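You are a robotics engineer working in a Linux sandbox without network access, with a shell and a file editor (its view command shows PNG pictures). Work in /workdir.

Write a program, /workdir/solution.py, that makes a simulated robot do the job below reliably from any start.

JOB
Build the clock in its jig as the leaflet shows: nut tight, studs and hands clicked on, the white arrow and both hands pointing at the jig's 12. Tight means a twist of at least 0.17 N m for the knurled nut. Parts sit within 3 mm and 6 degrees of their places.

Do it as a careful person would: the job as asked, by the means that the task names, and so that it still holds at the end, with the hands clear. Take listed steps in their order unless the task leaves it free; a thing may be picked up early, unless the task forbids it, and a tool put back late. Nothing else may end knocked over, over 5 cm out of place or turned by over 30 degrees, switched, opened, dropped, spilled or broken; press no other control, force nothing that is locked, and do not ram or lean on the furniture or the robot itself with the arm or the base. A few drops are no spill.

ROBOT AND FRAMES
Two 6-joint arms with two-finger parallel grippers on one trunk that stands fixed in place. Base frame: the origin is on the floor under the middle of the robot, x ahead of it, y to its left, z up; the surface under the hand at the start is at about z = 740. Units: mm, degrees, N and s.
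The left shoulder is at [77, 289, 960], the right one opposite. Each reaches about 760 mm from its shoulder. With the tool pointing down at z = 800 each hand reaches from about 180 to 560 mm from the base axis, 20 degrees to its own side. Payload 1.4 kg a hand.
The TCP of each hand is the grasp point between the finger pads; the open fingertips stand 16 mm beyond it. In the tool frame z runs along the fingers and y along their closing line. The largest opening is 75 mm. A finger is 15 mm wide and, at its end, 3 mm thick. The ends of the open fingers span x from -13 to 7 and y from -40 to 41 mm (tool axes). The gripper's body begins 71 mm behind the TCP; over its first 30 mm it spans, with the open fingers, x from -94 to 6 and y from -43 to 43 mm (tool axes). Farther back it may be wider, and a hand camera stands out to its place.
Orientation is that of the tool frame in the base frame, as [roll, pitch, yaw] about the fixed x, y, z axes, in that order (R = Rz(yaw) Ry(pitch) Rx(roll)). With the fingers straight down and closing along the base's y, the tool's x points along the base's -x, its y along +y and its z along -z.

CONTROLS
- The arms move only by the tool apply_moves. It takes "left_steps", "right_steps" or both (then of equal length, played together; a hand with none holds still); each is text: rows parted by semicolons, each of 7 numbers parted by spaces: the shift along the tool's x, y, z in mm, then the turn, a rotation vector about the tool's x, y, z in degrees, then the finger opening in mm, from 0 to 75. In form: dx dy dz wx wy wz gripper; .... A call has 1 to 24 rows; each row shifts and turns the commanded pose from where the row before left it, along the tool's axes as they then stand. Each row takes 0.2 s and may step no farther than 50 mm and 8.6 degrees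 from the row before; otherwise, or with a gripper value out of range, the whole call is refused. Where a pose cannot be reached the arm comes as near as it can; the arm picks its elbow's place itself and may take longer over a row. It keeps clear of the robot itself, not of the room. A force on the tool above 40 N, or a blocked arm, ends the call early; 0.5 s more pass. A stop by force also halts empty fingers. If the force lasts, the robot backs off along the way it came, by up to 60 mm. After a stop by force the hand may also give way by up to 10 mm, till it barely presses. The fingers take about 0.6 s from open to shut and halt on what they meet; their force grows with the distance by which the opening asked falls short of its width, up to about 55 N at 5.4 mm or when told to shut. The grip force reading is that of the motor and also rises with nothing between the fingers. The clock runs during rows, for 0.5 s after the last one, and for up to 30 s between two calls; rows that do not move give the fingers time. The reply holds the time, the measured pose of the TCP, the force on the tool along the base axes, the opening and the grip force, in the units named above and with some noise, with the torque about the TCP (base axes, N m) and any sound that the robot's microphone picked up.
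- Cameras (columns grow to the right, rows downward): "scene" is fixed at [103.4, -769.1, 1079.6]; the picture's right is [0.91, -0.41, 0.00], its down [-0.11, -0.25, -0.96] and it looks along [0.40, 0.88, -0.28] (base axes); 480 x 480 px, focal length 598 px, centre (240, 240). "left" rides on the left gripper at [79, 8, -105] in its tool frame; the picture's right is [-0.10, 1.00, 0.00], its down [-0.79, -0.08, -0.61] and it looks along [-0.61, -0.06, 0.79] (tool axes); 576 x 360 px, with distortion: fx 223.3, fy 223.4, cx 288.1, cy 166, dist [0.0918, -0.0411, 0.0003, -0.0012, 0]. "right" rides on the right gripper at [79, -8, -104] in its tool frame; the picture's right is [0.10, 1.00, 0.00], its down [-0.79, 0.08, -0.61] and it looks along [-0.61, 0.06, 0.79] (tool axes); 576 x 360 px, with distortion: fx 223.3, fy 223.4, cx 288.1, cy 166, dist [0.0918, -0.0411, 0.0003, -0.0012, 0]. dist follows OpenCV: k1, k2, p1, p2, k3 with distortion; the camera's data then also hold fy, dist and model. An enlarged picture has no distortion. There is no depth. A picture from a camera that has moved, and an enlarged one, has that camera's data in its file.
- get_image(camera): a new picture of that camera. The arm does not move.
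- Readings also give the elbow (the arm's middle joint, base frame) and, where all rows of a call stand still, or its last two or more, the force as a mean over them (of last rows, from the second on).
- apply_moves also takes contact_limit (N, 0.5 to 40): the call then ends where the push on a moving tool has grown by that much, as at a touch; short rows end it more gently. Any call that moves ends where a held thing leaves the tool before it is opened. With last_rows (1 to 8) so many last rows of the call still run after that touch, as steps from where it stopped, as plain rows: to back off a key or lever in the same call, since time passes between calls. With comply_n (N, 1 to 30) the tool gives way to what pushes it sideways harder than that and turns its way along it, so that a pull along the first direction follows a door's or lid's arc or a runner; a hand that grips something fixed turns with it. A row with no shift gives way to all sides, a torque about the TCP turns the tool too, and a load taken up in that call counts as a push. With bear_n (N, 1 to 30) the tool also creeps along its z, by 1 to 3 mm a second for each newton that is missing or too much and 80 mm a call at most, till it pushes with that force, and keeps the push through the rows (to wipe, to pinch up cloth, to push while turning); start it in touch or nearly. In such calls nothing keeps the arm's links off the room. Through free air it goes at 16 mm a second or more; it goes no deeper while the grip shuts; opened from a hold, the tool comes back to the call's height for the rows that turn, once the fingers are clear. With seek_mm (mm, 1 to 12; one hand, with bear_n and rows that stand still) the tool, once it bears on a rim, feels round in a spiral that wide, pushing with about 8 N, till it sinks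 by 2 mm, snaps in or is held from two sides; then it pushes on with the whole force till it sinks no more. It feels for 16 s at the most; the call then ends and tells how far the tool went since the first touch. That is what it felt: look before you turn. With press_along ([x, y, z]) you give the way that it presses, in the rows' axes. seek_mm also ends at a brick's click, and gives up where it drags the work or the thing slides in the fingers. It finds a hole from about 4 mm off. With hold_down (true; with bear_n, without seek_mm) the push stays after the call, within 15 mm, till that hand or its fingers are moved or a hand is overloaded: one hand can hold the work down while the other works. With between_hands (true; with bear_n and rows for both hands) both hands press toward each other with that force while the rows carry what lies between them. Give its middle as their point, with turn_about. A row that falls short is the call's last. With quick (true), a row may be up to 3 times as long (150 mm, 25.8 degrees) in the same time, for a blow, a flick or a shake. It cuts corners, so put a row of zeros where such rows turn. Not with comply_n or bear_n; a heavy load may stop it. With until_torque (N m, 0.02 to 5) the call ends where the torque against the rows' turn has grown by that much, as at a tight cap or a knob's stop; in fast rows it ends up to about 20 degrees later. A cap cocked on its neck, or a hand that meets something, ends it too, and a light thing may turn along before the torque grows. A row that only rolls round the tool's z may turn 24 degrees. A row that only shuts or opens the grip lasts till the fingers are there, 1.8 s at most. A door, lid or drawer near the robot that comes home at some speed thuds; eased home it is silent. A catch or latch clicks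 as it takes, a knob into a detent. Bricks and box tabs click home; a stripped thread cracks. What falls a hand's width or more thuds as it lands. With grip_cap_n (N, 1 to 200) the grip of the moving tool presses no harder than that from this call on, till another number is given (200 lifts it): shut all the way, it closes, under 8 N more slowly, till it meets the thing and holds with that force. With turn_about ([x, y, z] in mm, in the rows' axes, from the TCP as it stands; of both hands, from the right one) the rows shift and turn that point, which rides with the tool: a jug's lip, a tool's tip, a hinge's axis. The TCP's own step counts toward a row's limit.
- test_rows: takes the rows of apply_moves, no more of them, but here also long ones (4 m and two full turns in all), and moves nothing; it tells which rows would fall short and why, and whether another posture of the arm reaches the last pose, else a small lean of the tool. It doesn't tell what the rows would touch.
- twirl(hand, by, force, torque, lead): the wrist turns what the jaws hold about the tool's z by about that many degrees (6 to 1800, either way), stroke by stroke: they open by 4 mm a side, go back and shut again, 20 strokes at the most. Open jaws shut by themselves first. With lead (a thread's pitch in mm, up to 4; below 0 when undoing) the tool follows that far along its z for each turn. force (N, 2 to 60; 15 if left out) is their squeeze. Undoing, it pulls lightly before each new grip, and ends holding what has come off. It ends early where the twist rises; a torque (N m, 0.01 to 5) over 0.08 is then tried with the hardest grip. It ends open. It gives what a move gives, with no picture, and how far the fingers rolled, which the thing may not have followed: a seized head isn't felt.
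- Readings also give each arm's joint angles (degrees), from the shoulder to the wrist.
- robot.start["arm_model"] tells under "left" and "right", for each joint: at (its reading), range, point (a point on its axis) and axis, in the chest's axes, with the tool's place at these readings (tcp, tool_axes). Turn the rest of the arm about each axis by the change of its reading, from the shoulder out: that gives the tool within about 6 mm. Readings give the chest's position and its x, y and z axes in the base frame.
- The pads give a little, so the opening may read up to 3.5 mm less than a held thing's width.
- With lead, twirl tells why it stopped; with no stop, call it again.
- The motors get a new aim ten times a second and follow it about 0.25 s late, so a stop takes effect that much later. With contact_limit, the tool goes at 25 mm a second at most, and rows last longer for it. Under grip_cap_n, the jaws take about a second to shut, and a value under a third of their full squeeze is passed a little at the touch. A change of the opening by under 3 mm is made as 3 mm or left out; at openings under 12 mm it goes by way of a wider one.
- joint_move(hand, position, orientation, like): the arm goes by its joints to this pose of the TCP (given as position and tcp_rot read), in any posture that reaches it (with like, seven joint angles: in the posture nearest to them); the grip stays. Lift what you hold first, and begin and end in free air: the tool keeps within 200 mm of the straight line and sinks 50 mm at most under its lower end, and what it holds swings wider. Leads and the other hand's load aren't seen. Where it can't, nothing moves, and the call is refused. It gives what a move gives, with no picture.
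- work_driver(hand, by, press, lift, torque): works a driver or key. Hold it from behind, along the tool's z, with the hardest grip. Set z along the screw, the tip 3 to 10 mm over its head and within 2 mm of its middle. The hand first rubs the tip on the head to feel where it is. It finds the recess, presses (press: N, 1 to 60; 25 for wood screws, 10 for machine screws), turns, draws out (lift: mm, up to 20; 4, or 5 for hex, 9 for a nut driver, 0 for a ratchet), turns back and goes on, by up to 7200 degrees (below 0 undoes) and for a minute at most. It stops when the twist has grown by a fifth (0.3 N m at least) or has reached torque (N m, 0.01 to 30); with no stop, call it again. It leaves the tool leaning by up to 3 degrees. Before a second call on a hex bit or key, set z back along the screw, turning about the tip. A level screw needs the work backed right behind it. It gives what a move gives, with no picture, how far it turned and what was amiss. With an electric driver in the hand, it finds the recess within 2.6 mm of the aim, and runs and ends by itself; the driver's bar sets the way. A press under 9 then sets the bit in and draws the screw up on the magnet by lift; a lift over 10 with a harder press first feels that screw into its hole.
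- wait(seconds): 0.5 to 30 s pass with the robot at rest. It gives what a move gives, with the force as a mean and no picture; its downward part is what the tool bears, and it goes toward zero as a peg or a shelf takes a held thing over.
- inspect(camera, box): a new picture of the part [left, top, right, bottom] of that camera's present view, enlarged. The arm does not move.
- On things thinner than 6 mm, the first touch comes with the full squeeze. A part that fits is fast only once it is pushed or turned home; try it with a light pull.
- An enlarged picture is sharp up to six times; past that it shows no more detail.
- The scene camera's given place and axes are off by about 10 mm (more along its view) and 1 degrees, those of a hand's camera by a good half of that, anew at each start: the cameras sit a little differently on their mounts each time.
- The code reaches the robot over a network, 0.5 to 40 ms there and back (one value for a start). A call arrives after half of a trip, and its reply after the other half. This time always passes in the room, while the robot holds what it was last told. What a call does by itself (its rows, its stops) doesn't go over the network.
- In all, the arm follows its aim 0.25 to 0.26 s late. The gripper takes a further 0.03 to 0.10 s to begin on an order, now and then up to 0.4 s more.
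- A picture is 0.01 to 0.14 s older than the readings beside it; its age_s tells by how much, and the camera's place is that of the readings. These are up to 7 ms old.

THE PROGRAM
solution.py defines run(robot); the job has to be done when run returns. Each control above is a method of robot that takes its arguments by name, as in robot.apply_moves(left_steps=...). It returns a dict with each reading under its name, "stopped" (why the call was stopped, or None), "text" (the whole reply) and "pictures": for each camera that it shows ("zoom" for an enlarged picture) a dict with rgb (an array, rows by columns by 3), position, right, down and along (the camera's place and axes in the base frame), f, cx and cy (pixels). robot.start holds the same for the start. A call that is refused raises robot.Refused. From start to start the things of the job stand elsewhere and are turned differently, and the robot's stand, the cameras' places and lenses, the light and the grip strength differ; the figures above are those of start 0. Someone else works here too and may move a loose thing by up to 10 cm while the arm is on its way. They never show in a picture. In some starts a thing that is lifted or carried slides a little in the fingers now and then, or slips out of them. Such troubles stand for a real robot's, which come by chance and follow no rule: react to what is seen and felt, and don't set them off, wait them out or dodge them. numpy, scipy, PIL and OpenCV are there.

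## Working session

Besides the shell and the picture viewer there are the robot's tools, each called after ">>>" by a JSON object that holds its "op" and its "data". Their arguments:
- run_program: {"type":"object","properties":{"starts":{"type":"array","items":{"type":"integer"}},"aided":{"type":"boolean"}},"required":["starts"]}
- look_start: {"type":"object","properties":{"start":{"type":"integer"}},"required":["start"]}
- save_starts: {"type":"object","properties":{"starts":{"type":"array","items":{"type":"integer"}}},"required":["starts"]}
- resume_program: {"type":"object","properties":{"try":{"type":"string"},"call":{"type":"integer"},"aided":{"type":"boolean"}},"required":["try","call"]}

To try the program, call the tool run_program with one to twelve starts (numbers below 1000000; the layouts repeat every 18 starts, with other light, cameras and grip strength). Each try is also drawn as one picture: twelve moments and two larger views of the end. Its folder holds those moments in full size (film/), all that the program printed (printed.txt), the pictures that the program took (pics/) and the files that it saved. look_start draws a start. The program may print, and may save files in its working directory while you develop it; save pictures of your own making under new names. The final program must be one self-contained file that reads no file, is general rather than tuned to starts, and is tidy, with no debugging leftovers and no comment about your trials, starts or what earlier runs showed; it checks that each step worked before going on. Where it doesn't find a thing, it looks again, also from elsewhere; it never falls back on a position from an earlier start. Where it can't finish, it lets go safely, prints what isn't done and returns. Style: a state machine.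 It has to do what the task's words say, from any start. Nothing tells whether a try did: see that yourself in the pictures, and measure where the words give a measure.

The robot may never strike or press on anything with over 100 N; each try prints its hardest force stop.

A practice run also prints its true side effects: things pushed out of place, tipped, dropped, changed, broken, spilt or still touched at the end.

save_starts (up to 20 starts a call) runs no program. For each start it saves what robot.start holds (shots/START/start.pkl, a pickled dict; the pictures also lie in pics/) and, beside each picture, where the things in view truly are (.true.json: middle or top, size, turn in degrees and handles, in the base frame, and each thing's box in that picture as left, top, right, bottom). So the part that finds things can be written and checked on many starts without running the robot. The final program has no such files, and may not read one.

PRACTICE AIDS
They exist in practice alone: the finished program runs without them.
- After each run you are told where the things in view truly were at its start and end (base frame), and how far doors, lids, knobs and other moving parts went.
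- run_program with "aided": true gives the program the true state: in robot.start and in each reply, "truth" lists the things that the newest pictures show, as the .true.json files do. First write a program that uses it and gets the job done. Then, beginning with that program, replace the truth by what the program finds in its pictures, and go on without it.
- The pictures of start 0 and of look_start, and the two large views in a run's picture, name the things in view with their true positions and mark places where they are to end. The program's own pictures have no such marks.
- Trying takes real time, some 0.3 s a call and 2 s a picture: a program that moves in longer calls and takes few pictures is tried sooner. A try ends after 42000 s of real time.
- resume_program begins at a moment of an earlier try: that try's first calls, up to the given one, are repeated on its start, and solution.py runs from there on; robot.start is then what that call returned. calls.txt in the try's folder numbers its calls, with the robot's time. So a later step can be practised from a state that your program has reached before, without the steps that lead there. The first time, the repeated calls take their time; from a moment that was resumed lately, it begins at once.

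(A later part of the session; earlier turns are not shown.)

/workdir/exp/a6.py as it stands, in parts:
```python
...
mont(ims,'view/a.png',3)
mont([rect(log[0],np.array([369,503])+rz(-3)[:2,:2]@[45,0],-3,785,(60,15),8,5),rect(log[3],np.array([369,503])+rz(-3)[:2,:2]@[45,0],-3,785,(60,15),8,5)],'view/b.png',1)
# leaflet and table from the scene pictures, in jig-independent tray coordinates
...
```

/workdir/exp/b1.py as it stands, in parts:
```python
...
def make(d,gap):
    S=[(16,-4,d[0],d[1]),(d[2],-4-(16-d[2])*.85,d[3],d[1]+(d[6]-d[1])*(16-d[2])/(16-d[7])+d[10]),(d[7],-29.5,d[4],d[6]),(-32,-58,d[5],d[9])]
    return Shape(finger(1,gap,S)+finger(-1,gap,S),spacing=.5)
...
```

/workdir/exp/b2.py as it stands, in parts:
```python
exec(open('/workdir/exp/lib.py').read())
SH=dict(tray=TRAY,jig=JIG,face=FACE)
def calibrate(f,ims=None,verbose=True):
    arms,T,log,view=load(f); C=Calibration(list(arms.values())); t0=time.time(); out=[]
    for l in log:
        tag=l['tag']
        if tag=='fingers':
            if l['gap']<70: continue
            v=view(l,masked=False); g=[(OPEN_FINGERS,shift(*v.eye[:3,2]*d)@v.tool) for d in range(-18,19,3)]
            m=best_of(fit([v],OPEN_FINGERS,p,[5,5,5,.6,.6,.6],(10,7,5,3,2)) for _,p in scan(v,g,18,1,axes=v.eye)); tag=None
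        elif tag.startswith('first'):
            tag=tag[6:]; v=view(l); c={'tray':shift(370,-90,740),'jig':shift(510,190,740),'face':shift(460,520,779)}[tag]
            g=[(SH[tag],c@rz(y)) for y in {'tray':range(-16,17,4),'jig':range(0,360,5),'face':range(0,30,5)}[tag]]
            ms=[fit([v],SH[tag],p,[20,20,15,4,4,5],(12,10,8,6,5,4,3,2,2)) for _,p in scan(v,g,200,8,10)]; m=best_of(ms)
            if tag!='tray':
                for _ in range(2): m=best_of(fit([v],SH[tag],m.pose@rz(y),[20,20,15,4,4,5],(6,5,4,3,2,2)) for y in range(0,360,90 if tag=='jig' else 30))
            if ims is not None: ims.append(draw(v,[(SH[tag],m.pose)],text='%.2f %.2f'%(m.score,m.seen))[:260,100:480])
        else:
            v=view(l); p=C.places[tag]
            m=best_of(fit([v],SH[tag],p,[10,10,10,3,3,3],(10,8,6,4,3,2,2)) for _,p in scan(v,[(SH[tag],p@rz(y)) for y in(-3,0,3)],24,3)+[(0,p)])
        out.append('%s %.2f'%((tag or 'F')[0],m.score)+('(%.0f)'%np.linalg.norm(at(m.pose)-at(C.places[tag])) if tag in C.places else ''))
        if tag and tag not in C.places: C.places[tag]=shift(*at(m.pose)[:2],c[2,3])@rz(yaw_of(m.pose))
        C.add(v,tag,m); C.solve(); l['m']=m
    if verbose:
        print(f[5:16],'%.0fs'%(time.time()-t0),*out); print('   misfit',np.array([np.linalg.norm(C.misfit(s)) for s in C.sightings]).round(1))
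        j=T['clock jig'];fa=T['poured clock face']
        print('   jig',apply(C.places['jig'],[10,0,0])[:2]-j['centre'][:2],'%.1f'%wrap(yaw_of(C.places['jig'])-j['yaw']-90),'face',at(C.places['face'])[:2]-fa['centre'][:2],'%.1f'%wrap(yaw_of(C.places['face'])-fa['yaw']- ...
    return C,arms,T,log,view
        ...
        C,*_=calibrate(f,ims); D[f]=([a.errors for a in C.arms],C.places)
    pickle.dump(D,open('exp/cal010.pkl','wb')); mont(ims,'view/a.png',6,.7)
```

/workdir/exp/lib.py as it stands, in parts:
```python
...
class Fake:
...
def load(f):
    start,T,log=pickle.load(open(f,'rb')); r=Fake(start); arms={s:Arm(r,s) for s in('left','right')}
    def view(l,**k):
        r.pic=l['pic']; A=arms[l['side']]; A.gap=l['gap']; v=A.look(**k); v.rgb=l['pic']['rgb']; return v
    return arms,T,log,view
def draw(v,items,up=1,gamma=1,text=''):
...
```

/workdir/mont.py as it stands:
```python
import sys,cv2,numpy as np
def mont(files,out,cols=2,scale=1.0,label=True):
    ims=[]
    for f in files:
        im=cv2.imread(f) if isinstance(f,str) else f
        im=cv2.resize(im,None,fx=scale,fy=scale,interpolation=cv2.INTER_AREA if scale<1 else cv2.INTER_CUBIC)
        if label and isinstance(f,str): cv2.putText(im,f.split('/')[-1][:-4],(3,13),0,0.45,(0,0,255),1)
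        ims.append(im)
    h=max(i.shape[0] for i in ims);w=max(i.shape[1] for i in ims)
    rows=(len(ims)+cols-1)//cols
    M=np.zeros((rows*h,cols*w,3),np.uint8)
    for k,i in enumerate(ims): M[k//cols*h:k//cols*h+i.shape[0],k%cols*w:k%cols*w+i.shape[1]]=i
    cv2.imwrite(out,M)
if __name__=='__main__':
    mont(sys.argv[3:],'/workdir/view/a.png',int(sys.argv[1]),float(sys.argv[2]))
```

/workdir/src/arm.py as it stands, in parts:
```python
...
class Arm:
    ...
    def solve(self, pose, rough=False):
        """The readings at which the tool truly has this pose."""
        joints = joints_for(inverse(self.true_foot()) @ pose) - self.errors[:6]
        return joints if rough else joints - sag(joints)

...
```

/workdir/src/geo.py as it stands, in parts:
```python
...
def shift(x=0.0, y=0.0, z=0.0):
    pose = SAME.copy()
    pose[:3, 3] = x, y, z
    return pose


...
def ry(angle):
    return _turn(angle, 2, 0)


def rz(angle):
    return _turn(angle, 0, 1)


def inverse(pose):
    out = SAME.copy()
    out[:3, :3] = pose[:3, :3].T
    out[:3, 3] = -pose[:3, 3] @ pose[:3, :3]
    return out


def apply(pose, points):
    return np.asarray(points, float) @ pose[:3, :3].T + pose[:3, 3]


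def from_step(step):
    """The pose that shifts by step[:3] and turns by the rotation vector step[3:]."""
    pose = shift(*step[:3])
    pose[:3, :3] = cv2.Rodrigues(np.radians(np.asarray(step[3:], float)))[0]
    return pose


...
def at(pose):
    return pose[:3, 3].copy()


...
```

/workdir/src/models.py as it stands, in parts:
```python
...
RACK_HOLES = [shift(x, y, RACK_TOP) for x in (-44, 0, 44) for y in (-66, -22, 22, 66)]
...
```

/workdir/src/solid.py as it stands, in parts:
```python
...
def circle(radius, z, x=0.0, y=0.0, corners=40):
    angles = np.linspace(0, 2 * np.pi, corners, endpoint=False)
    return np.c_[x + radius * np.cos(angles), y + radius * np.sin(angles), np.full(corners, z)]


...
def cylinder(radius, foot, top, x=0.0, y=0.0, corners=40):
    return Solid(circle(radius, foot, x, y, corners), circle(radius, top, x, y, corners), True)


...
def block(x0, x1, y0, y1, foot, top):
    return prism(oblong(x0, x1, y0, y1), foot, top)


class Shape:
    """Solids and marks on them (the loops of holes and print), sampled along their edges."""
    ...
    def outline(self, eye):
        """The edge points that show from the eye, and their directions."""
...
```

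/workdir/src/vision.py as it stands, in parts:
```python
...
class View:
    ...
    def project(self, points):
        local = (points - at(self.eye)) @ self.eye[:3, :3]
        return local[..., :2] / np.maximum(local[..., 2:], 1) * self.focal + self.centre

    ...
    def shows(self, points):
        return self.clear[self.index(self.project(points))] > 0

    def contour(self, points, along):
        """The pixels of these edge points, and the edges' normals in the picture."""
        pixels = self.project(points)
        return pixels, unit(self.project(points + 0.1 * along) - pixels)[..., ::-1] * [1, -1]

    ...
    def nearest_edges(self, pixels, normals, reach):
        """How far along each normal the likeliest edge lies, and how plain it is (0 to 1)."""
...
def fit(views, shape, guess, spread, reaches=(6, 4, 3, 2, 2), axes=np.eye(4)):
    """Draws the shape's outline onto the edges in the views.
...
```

```bash
cd /workdir && sed -i "s/    for l in log:/    for l in sorted(log,key=lambda l:l['side']=='right' and l['tag']=='jig'):/" exp/b2.py && python3 exp/b2.py
```

```text
010_start20 7s F 0.75 t 0.78 t 0.69(8) t 0.68(2) t 0.72(1) t 0.73(2) t 0.77(1) t 0.67(0) t 0.72(1) F 0.83 j 0.80 f 0.77 f 0.87(7) f 0.81(4) f 0.85(1) f 0.85(1) j 0.69(2) j 0.72(1) j 0.69(3) j 0.78(3) j 0.70(2) j 0.69(1) t 0.69(19) t 0.67(1) t 0.64(1) j 0.76(2) j 0.77(1) j 0.78(4)
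   misfit [2.8 1.4 3.5 1.3 2.4 3.1 2.6 2.  2.4 2.1 2.2 1.  4.1 3.8 2.7 2.  5.4 3.7 3.3 4.7 3.2 2.5 2.3 2.  1.8 3.9 2.1 7.8]
   jig [ 6.06 -7.36] -0.7 face [ 5.85 -5.98] -0.7 tray [-1.86 -7.26]
010_start21 7s F 0.87 t 0.30 t 0.25(21) t 0.24(24) t 0.23(16) t 0.20(18) t 0.28(2) t 0.22(15) t 0.25(20) F 0.74 j 0.81 f 0.87 f 0.90(6) f 0.93(4) f 0.89(2) f 0.89(3) j 0.71(1) j 0.74(2) j 0.78(1) j 0.78(1) j 0.73(2) j 0.74(2) t 0.24(24) t 0.22(26) t 0.25(15) j 0.76(9) j 0.76(9) j 0.72(6)
   misfit [ 2.4 22.8 24.1  5.9  6.7 17.3  2.1 15.6 14.7  1.6  2.7  1.8  2.4  5.2  3.4  2.2  1.8  2.5  1.8  3.1  2.1  3.2  3.8 29.6 23.1  4.  12.5  6.9]
   jig [1.51 5.66] -0.5 face [-2.06  4.27] 0.1 tray [ 56.44 264.48]
010_start24 7s F 0.83 t 0.76 t 0.68(7) t 0.41(10) t 0.59(4) t 0.66(2) t 0.67(1) t 0.72(4) t 0.64(2) F 0.84 j 0.81 f 0.84 f 0.89(3) f 0.91(1) f 0.91(1) f 0.85(1) j 0.79(2) j 0.82(1) j 0.73(2) j 0.80(1) j 0.71(2) j 0.80(1) t 0.71(7) t 0.71(1) t 0.63(1) j 0.68(3) j 0.79(3) j 0.75(2)
   misfit [ 2.5  1.5  3.3 15.9  1.8  2.4  1.9  2.9  3.   1.8  2.6  1.2  1.2  1.5  2.   1.6  5.1  2.5  3.   1.3  3.4  3.4  2.1  2.1  2.9  4.   3.5  3.4]
   jig [ 0.79 -2.34] 0.1 face [-2.03 -2.74] -0.0 tray [-0.07 -3.55]
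010_start27 7s F 0.76 t 0.71 t 0.60(3) t 0.58(1) t 0.69(0) t 0.69(1) t 0.61(1) t 0.65(1) t 0.62(1) F 0.74 j 0.80 f 0.84 f 0.91(2) f 0.92(2) f 0.88(3) f 0.92(3) j 0.72(4) j 0.75(2) j 0.73(2) j 0.77(1) j 0.75(1) j 0.75(1) t 0.70(10) t 0.74(2) t 0.72(1) j 0.72(5) j 0.72(1) j 0.71(3)
   misfit [1.1 0.9 1.8 1.9 2.8 2.4 2.  1.9 2.6 2.4 2.3 1.2 2.2 2.  3.5 5.  3.9 2.1 3.8 2.8 2.4 2.2 1.4 4.1 1.9 2.9 2.3 5.2]
   jig [ 8.5  -4.84] 0.1 face [ 7.51 -4.82] -0.3 tray [ 3.8  -5.52]
010_start31 7s F 0.81 t 0.84 t 0.68(22) t 0.64(6) t 0.68(2) t 0.70(1) t 0.68(1) t 0.67(1) t 0.66(1) F 0.87 j 0.58 f 0.69 f 0.61(9) f 0.61(7) f 0.92(5) f 0.91(1) j 0.41(2) j 0.40(16) j 0.36(11) j 0.37(26) j 0.46(24) j 0.42(10) t 0.37(19) t 0.71(12) t 0.54(8) j 0.38(25) j 0.40(16) j 0.35(22)
   misfit [ 0.8  0.7  4.2  1.8  1.8  1.2  2.1  2.   2.7  0.9  9.4  4.2  6.   5.2  4.5  3.8  2.9 14.6 10.1 22.3 21.2  9.9 10.8 14.8 10.4 17.9  9.4 14. ]
   jig [263.19 -82.63] -172.1 face [-1.18 -6.16] 0.7 tray [5.13 1.81]
010_start32 7s F 0.82 t 0.76 t 0.65(6) t 0.71(1) t 0.71(2) t 0.61(1) t 0.66(1) t 0.64(1) t 0.64(1) F 0.80 j 0.83 f 0.83 f 0.87(2) f 0.84(6) f 0.87(3) f 0.88(3) j 0.77(1) j 0.79(3) j 0.82(3) j 0.80(2) j 0.79(3) j 0.80(1) t 0.71(20) t 0.73(3) t 0.77(4) j 0.70(4) j 0.63(2) j 0.69(1)
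   misfit [1.8 1.4 3.9 1.4 2.2 2.2 2.  3.1 2.6 2.9 1.5 1.7 2.3 5.9 3.6 4.2 2.5 2.5 4.5 3.6 3.5 2.9 2.7 1.9 7.4 2.3 4.3 2.6]
   jig [-3.33  4.45] -0.2 face [-7.    2.74] 90.6 tray [-2.7   1.93]
010_start34 7s F 0.81 t 0.40 t 0.38(17) t 0.30(10) t 0.32(9) t 0.40(19) t 0.33(11) t 0.27(1) t 0.27(22) F 0.78 j 0.81 f 0.85 f 0.88(3) f 0.91(4) f 0.88(1) f 0.89(2) j 0.69(3) j 0.77(3) j 0.76(1) j 0.66(2) j 0.77(1) j 0.76(0) t 0.25(24) t 0.27(13) t 0.32(22) j 0.18(27) j 0.20(25) j 0.16(19)
   misfit [ 1.8 10.3  6.4  3.3  2.6 19.   9.2  1.9 12.3  2.6  5.4  0.5  1.9  2.6  3.   2.3  2.6  2.3  2.   3.3  2.4  1.9  2.  10.1 25.  34.4 35.3 22.8]
   jig [-16.55   3.65] -1.4 face [-11.33   2.4 ] -1.0 tray [ 92.76 222.02]
010_start35 7s F 0.83 t 0.74 t 0.65(6) t 0.64(2) t 0.67(1) t 0.72(2) t 0.63(1) t 0.72(1) t 0.61(0) F 0.70 j 0.76 f 0.79 f 0.82(3) f 0.84(2) f 0.81(1) f 0.79(1) j 0.76(1) j 0.67(3) j 0.70(1) j 0.74(2) j 0.75(2) j 0.78(1) t 0.63(13) t 0.68(5) t 0.66(2) j 0.66(3) j 0.75(3) j 0.65(2)
   misfit [1.1 1.1 4.  1.4 1.9 2.8 3.  2.1 2.7 1.8 2.  1.  2.2 3.6 2.8 2.5 3.2 3.7 3.2 3.2 2.5 2.8 2.8 7.1 2.4 3.8 3.9 3. ]
   jig [-4.31  5.  ] 0.5 face [-9.83  4.45] 0.7 tray [-3.32  3.35]
```

View /workdir/view/a.png

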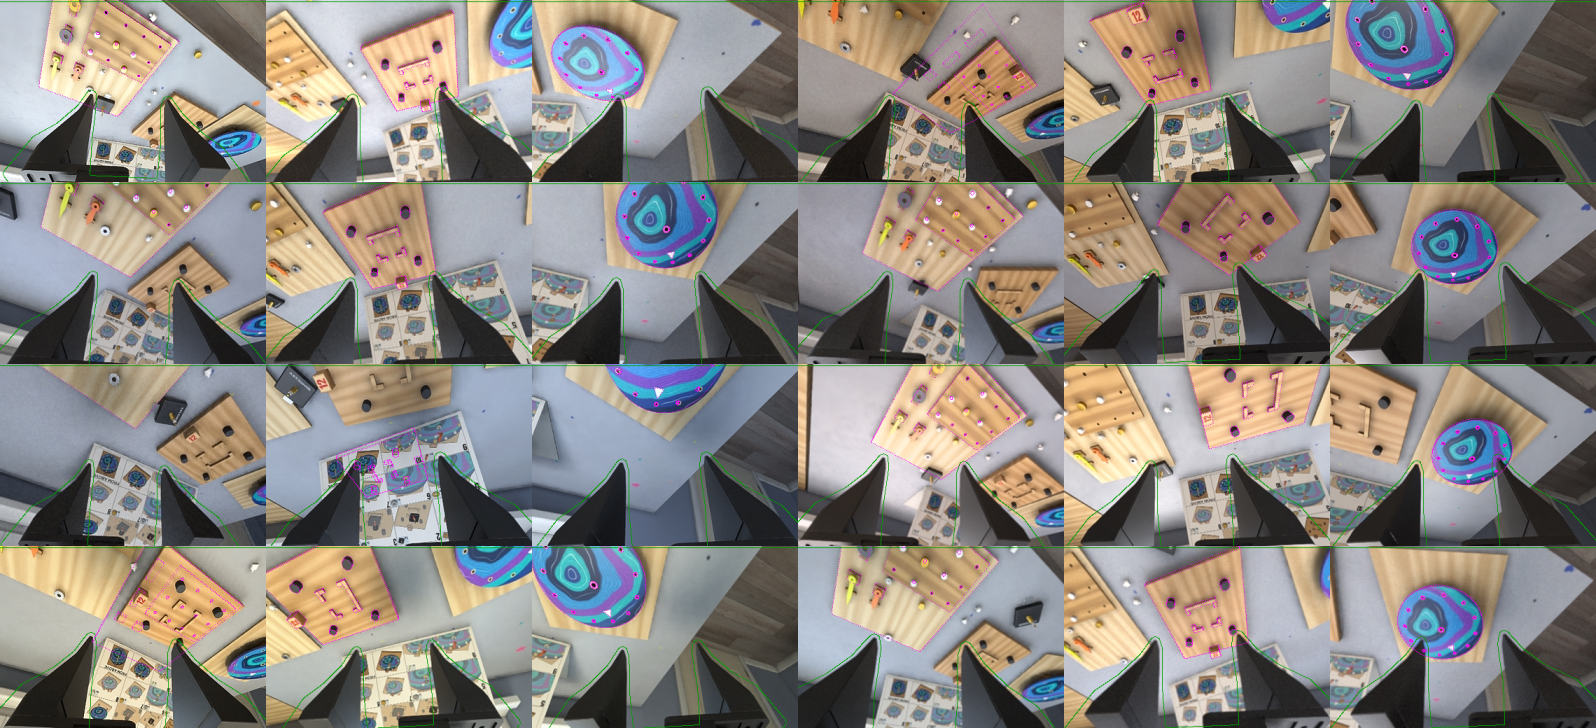

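```bash
cd /workdir && cat > exp/b3.py <<'E'
exec(open('/workdir/exp/lib.py').read())
from scipy.spatial import cKDTree
import inspect as ins
D=pickle.load(open('exp/cal010.pkl','rb')); ims=[]; VV={'tray':[],'jig':[],'face':[]}
for s in (20,24,27,32,35):
    f=f'runs/010_start{s}/log.pkl'; arms,T,log,view=load(f); E,P=D[f]
    for a,e in zip(arms.values(),E): a.errors=e
    gy,gx=np.meshgrid(np.arange(900,-400,-1.7),np.arange(450,-150,-1.7)); W=apply(P['tray'],np.stack([gx,gy,0*gx],-1)); S=[]
    for l in log:
        v=view(l)
        if l['tag'] in VV: VV[l['tag']].append((v,P[l['tag']]))
        uv=v.project(W).astype(np.float32); im=cv2.remap(v.rgb,uv[...,0],uv[...,1],1).astype(float); im[~v.shows(W)]=np.nan; S.append(im)
    im=np.nan_to_num(np.nanmedian(S,0)).astype(np.uint8)[:,:,::-1].copy(); o=im.copy()
    for x in range(-100,450,100): cv2.line(o,(0,int((450-x)/1.7)),(999,int((450-x)/1.7)),(0,0,255)); cv2.putText(o,str(x),(0,int((450-x)/1.7)),0,.4,(0,255,255))
    for y in range(-300,900,100): cv2.line(o,(int((900-y)/1.7),0),(int((900-y)/1.7),999),(0,0,255)); cv2.putText(o,str(y),(int((900-y)/1.7),10),0,.4,(0,255,255))
    ims.append(cv2.addWeighted(im,.5,o,.5,0))
mont(ims[:4],'view/a.png',2)
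def measure(make,d,V):
    d=np.array(d,float); sh=make(*d); V=[[v,m.pose] for v,T in V for m in [fit([v],sh,T,[3,3,3,1,1,1])] if m.score>.6]
    for L in (5,4,3,2,2):
        A=[];b=[]; sh=make(*d); shs=[make(*(d+.02*e)) for e in np.eye(len(d))]
        for k,(v,T) in enumerate(V):
            P,Dd=sh.outline(apply(inverse(T),at(v.eye))); u,n=v.contour(apply(T,P),Dd@T[:3,:3].T); o,w=v.nearest_edges(u,n,L); w=w/(1+(o/(L/3))**2); J=np.zeros((len(P),len(d)+6*len(V)))
            for j,s2 in enumerate(shs):
                P2=s2.samples[:,:3]; dd,ii=cKDTree(P2).query(P); J[:,j]=((v.project(apply(T,P2[ii]))-u)*n).sum(1)/.02*(dd<.06)
            for j in range(6): J[:,len(d)+6*k+j]=((v.project(apply(T@from_step(np.eye(6)[j]*.05),P))-u)*n).sum(1)/.05
            A.append(J*w[:,None]);b.append(o*w)
        A=np.vstack(A);b=np.concatenate(b); x=np.linalg.solve(A.T@A+np.diag([3]*len(d)+[300]*(6*len(V))),A.T@b); d+=x[:len(d)]
        for k in range(len(V)): V[k][1]=V[k][1]@from_step(x[len(d)+6*k:][:6])
    print({k:round(float(x),2) for k,x in zip(ins.signature(make).parameters,d)}); return [draw(v,[(make(*d),T)]) for v,T in V[1:3]]
def tray(x0,x1,y0,y1,bt,rx_,ry_,h,wx,wy,wl,ww,hx,hw,h1,h2,t1,t2,tw,tl):
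    return Shape([block(x0,x1,y0,y1,0,bt),block(-rx_,rx_,-ry_,ry_,bt,17)]+[block(x-wl,x+wl,wy-ww,wy+ww,bt,17) for x in(wx,wx+65)]+[block(hx-hw,hx+hw,y-hw,y+hw,bt,17) for y in(h1,h2)]+[block(x-tw,x+tw,y-tl,y+tl,bt,17) for x,y in((t1,h1),(t2,h2))],[apply(p,circle(h,0,corners=12)) for p in RACK_HOLES],spacing=3.07)
def jig(x0,x1,y,p,r,t,i,o,h,s,g,b0,b1,bw,bt):
    return Shape([block(x0,x1,-y,y,0,20),block(-o,-i,-o,o,20,h),block(b0,b1,-bw,bw,20,bt)]+[cylinder(r,20,t,a*p,b*p,24) for a in(1,-1) for b in(1,-1)]+[block(a*s,a*i,b*i,b*o,20,h) for a in(1,-1) for b in(1,-1)]+[block(i,o,b*g,b*o,20,h) for b in(1,-1)],spacing=3.07)
mont(measure(tray,[-72,228,-161,98,9,60,84,2.9,-27,-122,20,6,103,11,-77,-129,139,143,3,11],VV['tray'][:35])+measure(jig,[-110,130,100,60.8,9,40,29,37,28,17,12,108,129.5,14,48],VV['jig'][:35]),'view/b.png',2)
E
python3 exp/b3.py 2>&1 | grep -v Warn
```

```text
  im=np.nan_to_num(np.nanmedian(S,0)).astype(np.uint8)[:,:,::-1].copy(); o=im.copy()
{'x0': -71.74, 'x1': 227.94, 'y0': -161.49, 'y1': 97.85, 'bt': 9.01, 'rx_': 60.03, 'ry_': 84.0, 'h': 2.81, 'wx': -27.1, 'wy': -122.07, 'wl': 19.71, 'ww': 5.73, 'hx': 104.21, 'hw': 11.12, 'h1': -77.05, 'h2': -129.44, 't1': 138.28, 't2': 143.62, 'tw': 3.51, 'tl': 11.8}
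{'x0': -110.15, 'x1': 129.83, 'y': 100.09, 'p': 60.71, 'r': 8.84, 't': 39.83, 'i': 29.19, 'o': 36.71, 'h': 28.7, 's': 16.52, 'g': 11.54, 'b0': 107.52, 'b1': 129.16, 'bw': 13.76, 'bt': 46.47}
```

View /workdir/view/a.png

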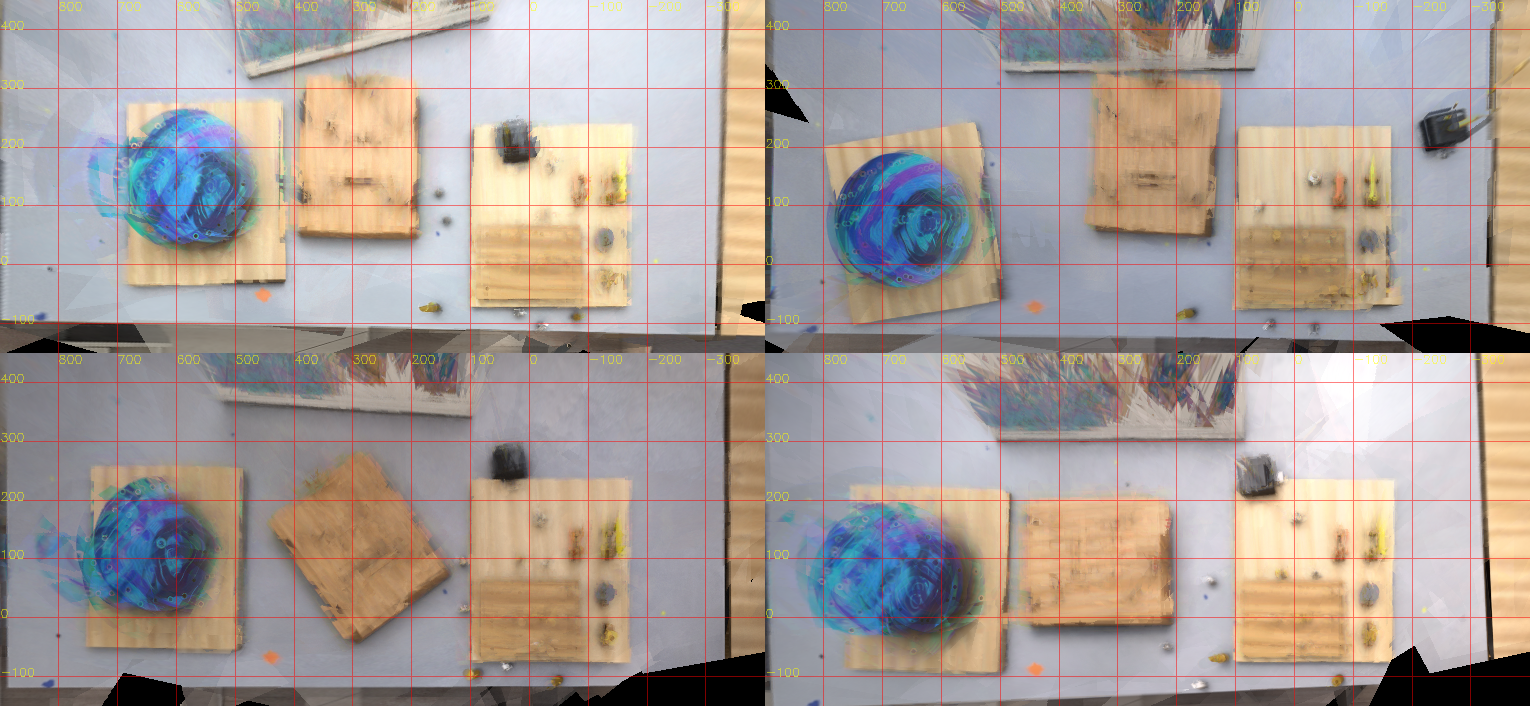

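View /workdir/view/b.png

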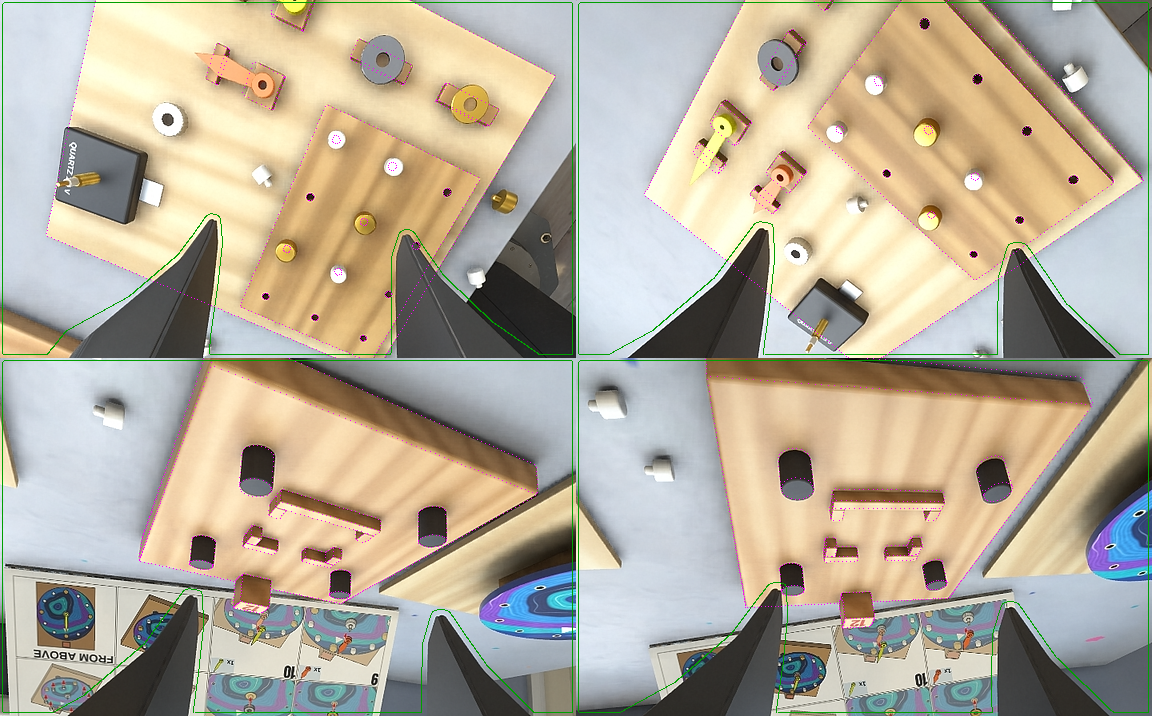

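```bash
cd /workdir
cat > exp/b4.py <<'E'
exec(open('/workdir/exp/lib.py').read())
D=pickle.load(open('exp/cal010.pkl','rb')); ims=[]
f='runs/010_start32/log.pkl'; arms,T,log,view=load(f); E,P=D[f]
for a,e in zip(arms.values(),E): a.errors=e
V=[view(l) for l in log if l['tag']!='fingers']
def mos(x,yaw,lean,res):
    L=P['tray']@shift(x,294)@rz(yaw)@ry(lean); gy,gz=np.meshgrid(np.arange(250,-250,-res),np.arange(340,-20,-res)); W=apply(L,np.stack([0*gy,gy,gz],-1)); S=[]
    for v in V:
        uv=v.project(W).astype(np.float32); im=cv2.remap(v.rgb,uv[...,0],uv[...,1],1).astype(float); im[~v.shows(W)]=np.nan; S.append(im)
    return np.array(S)
import warnings; warnings.simplefilter('ignore')
b=min((np.nanmean(np.nanstd((S-np.roll(S,2,1)*.5-np.roll(S,2,2)*.5)[:,10:-5,12:-12],0)),x,y,l) for x in (300,304,308) for y in(-1,0,1) for l in range(16,41,3) for S in [mos(x,y,l,4.)]); print(b)
im=np.nan_to_num(np.nanmedian(mos(*b[1:],.5),0)).astype(np.uint8)[:,:,::-1].copy()
for y in range(-200,201,50): cv2.putText(im,'|%d'%y,(2*(250-y)-2,715),0,.4,(0,0,255))
for z in range(0,340,20): cv2.putText(im,'%d_____'%z,(30,2*(340-z)),0,.4,(0,0,255))
cv2.imwrite('view/a.png',im)
E
python3 exp/b4.py
```

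```text
(np.float64(7.081277961190837), 300, -1, 28)
```

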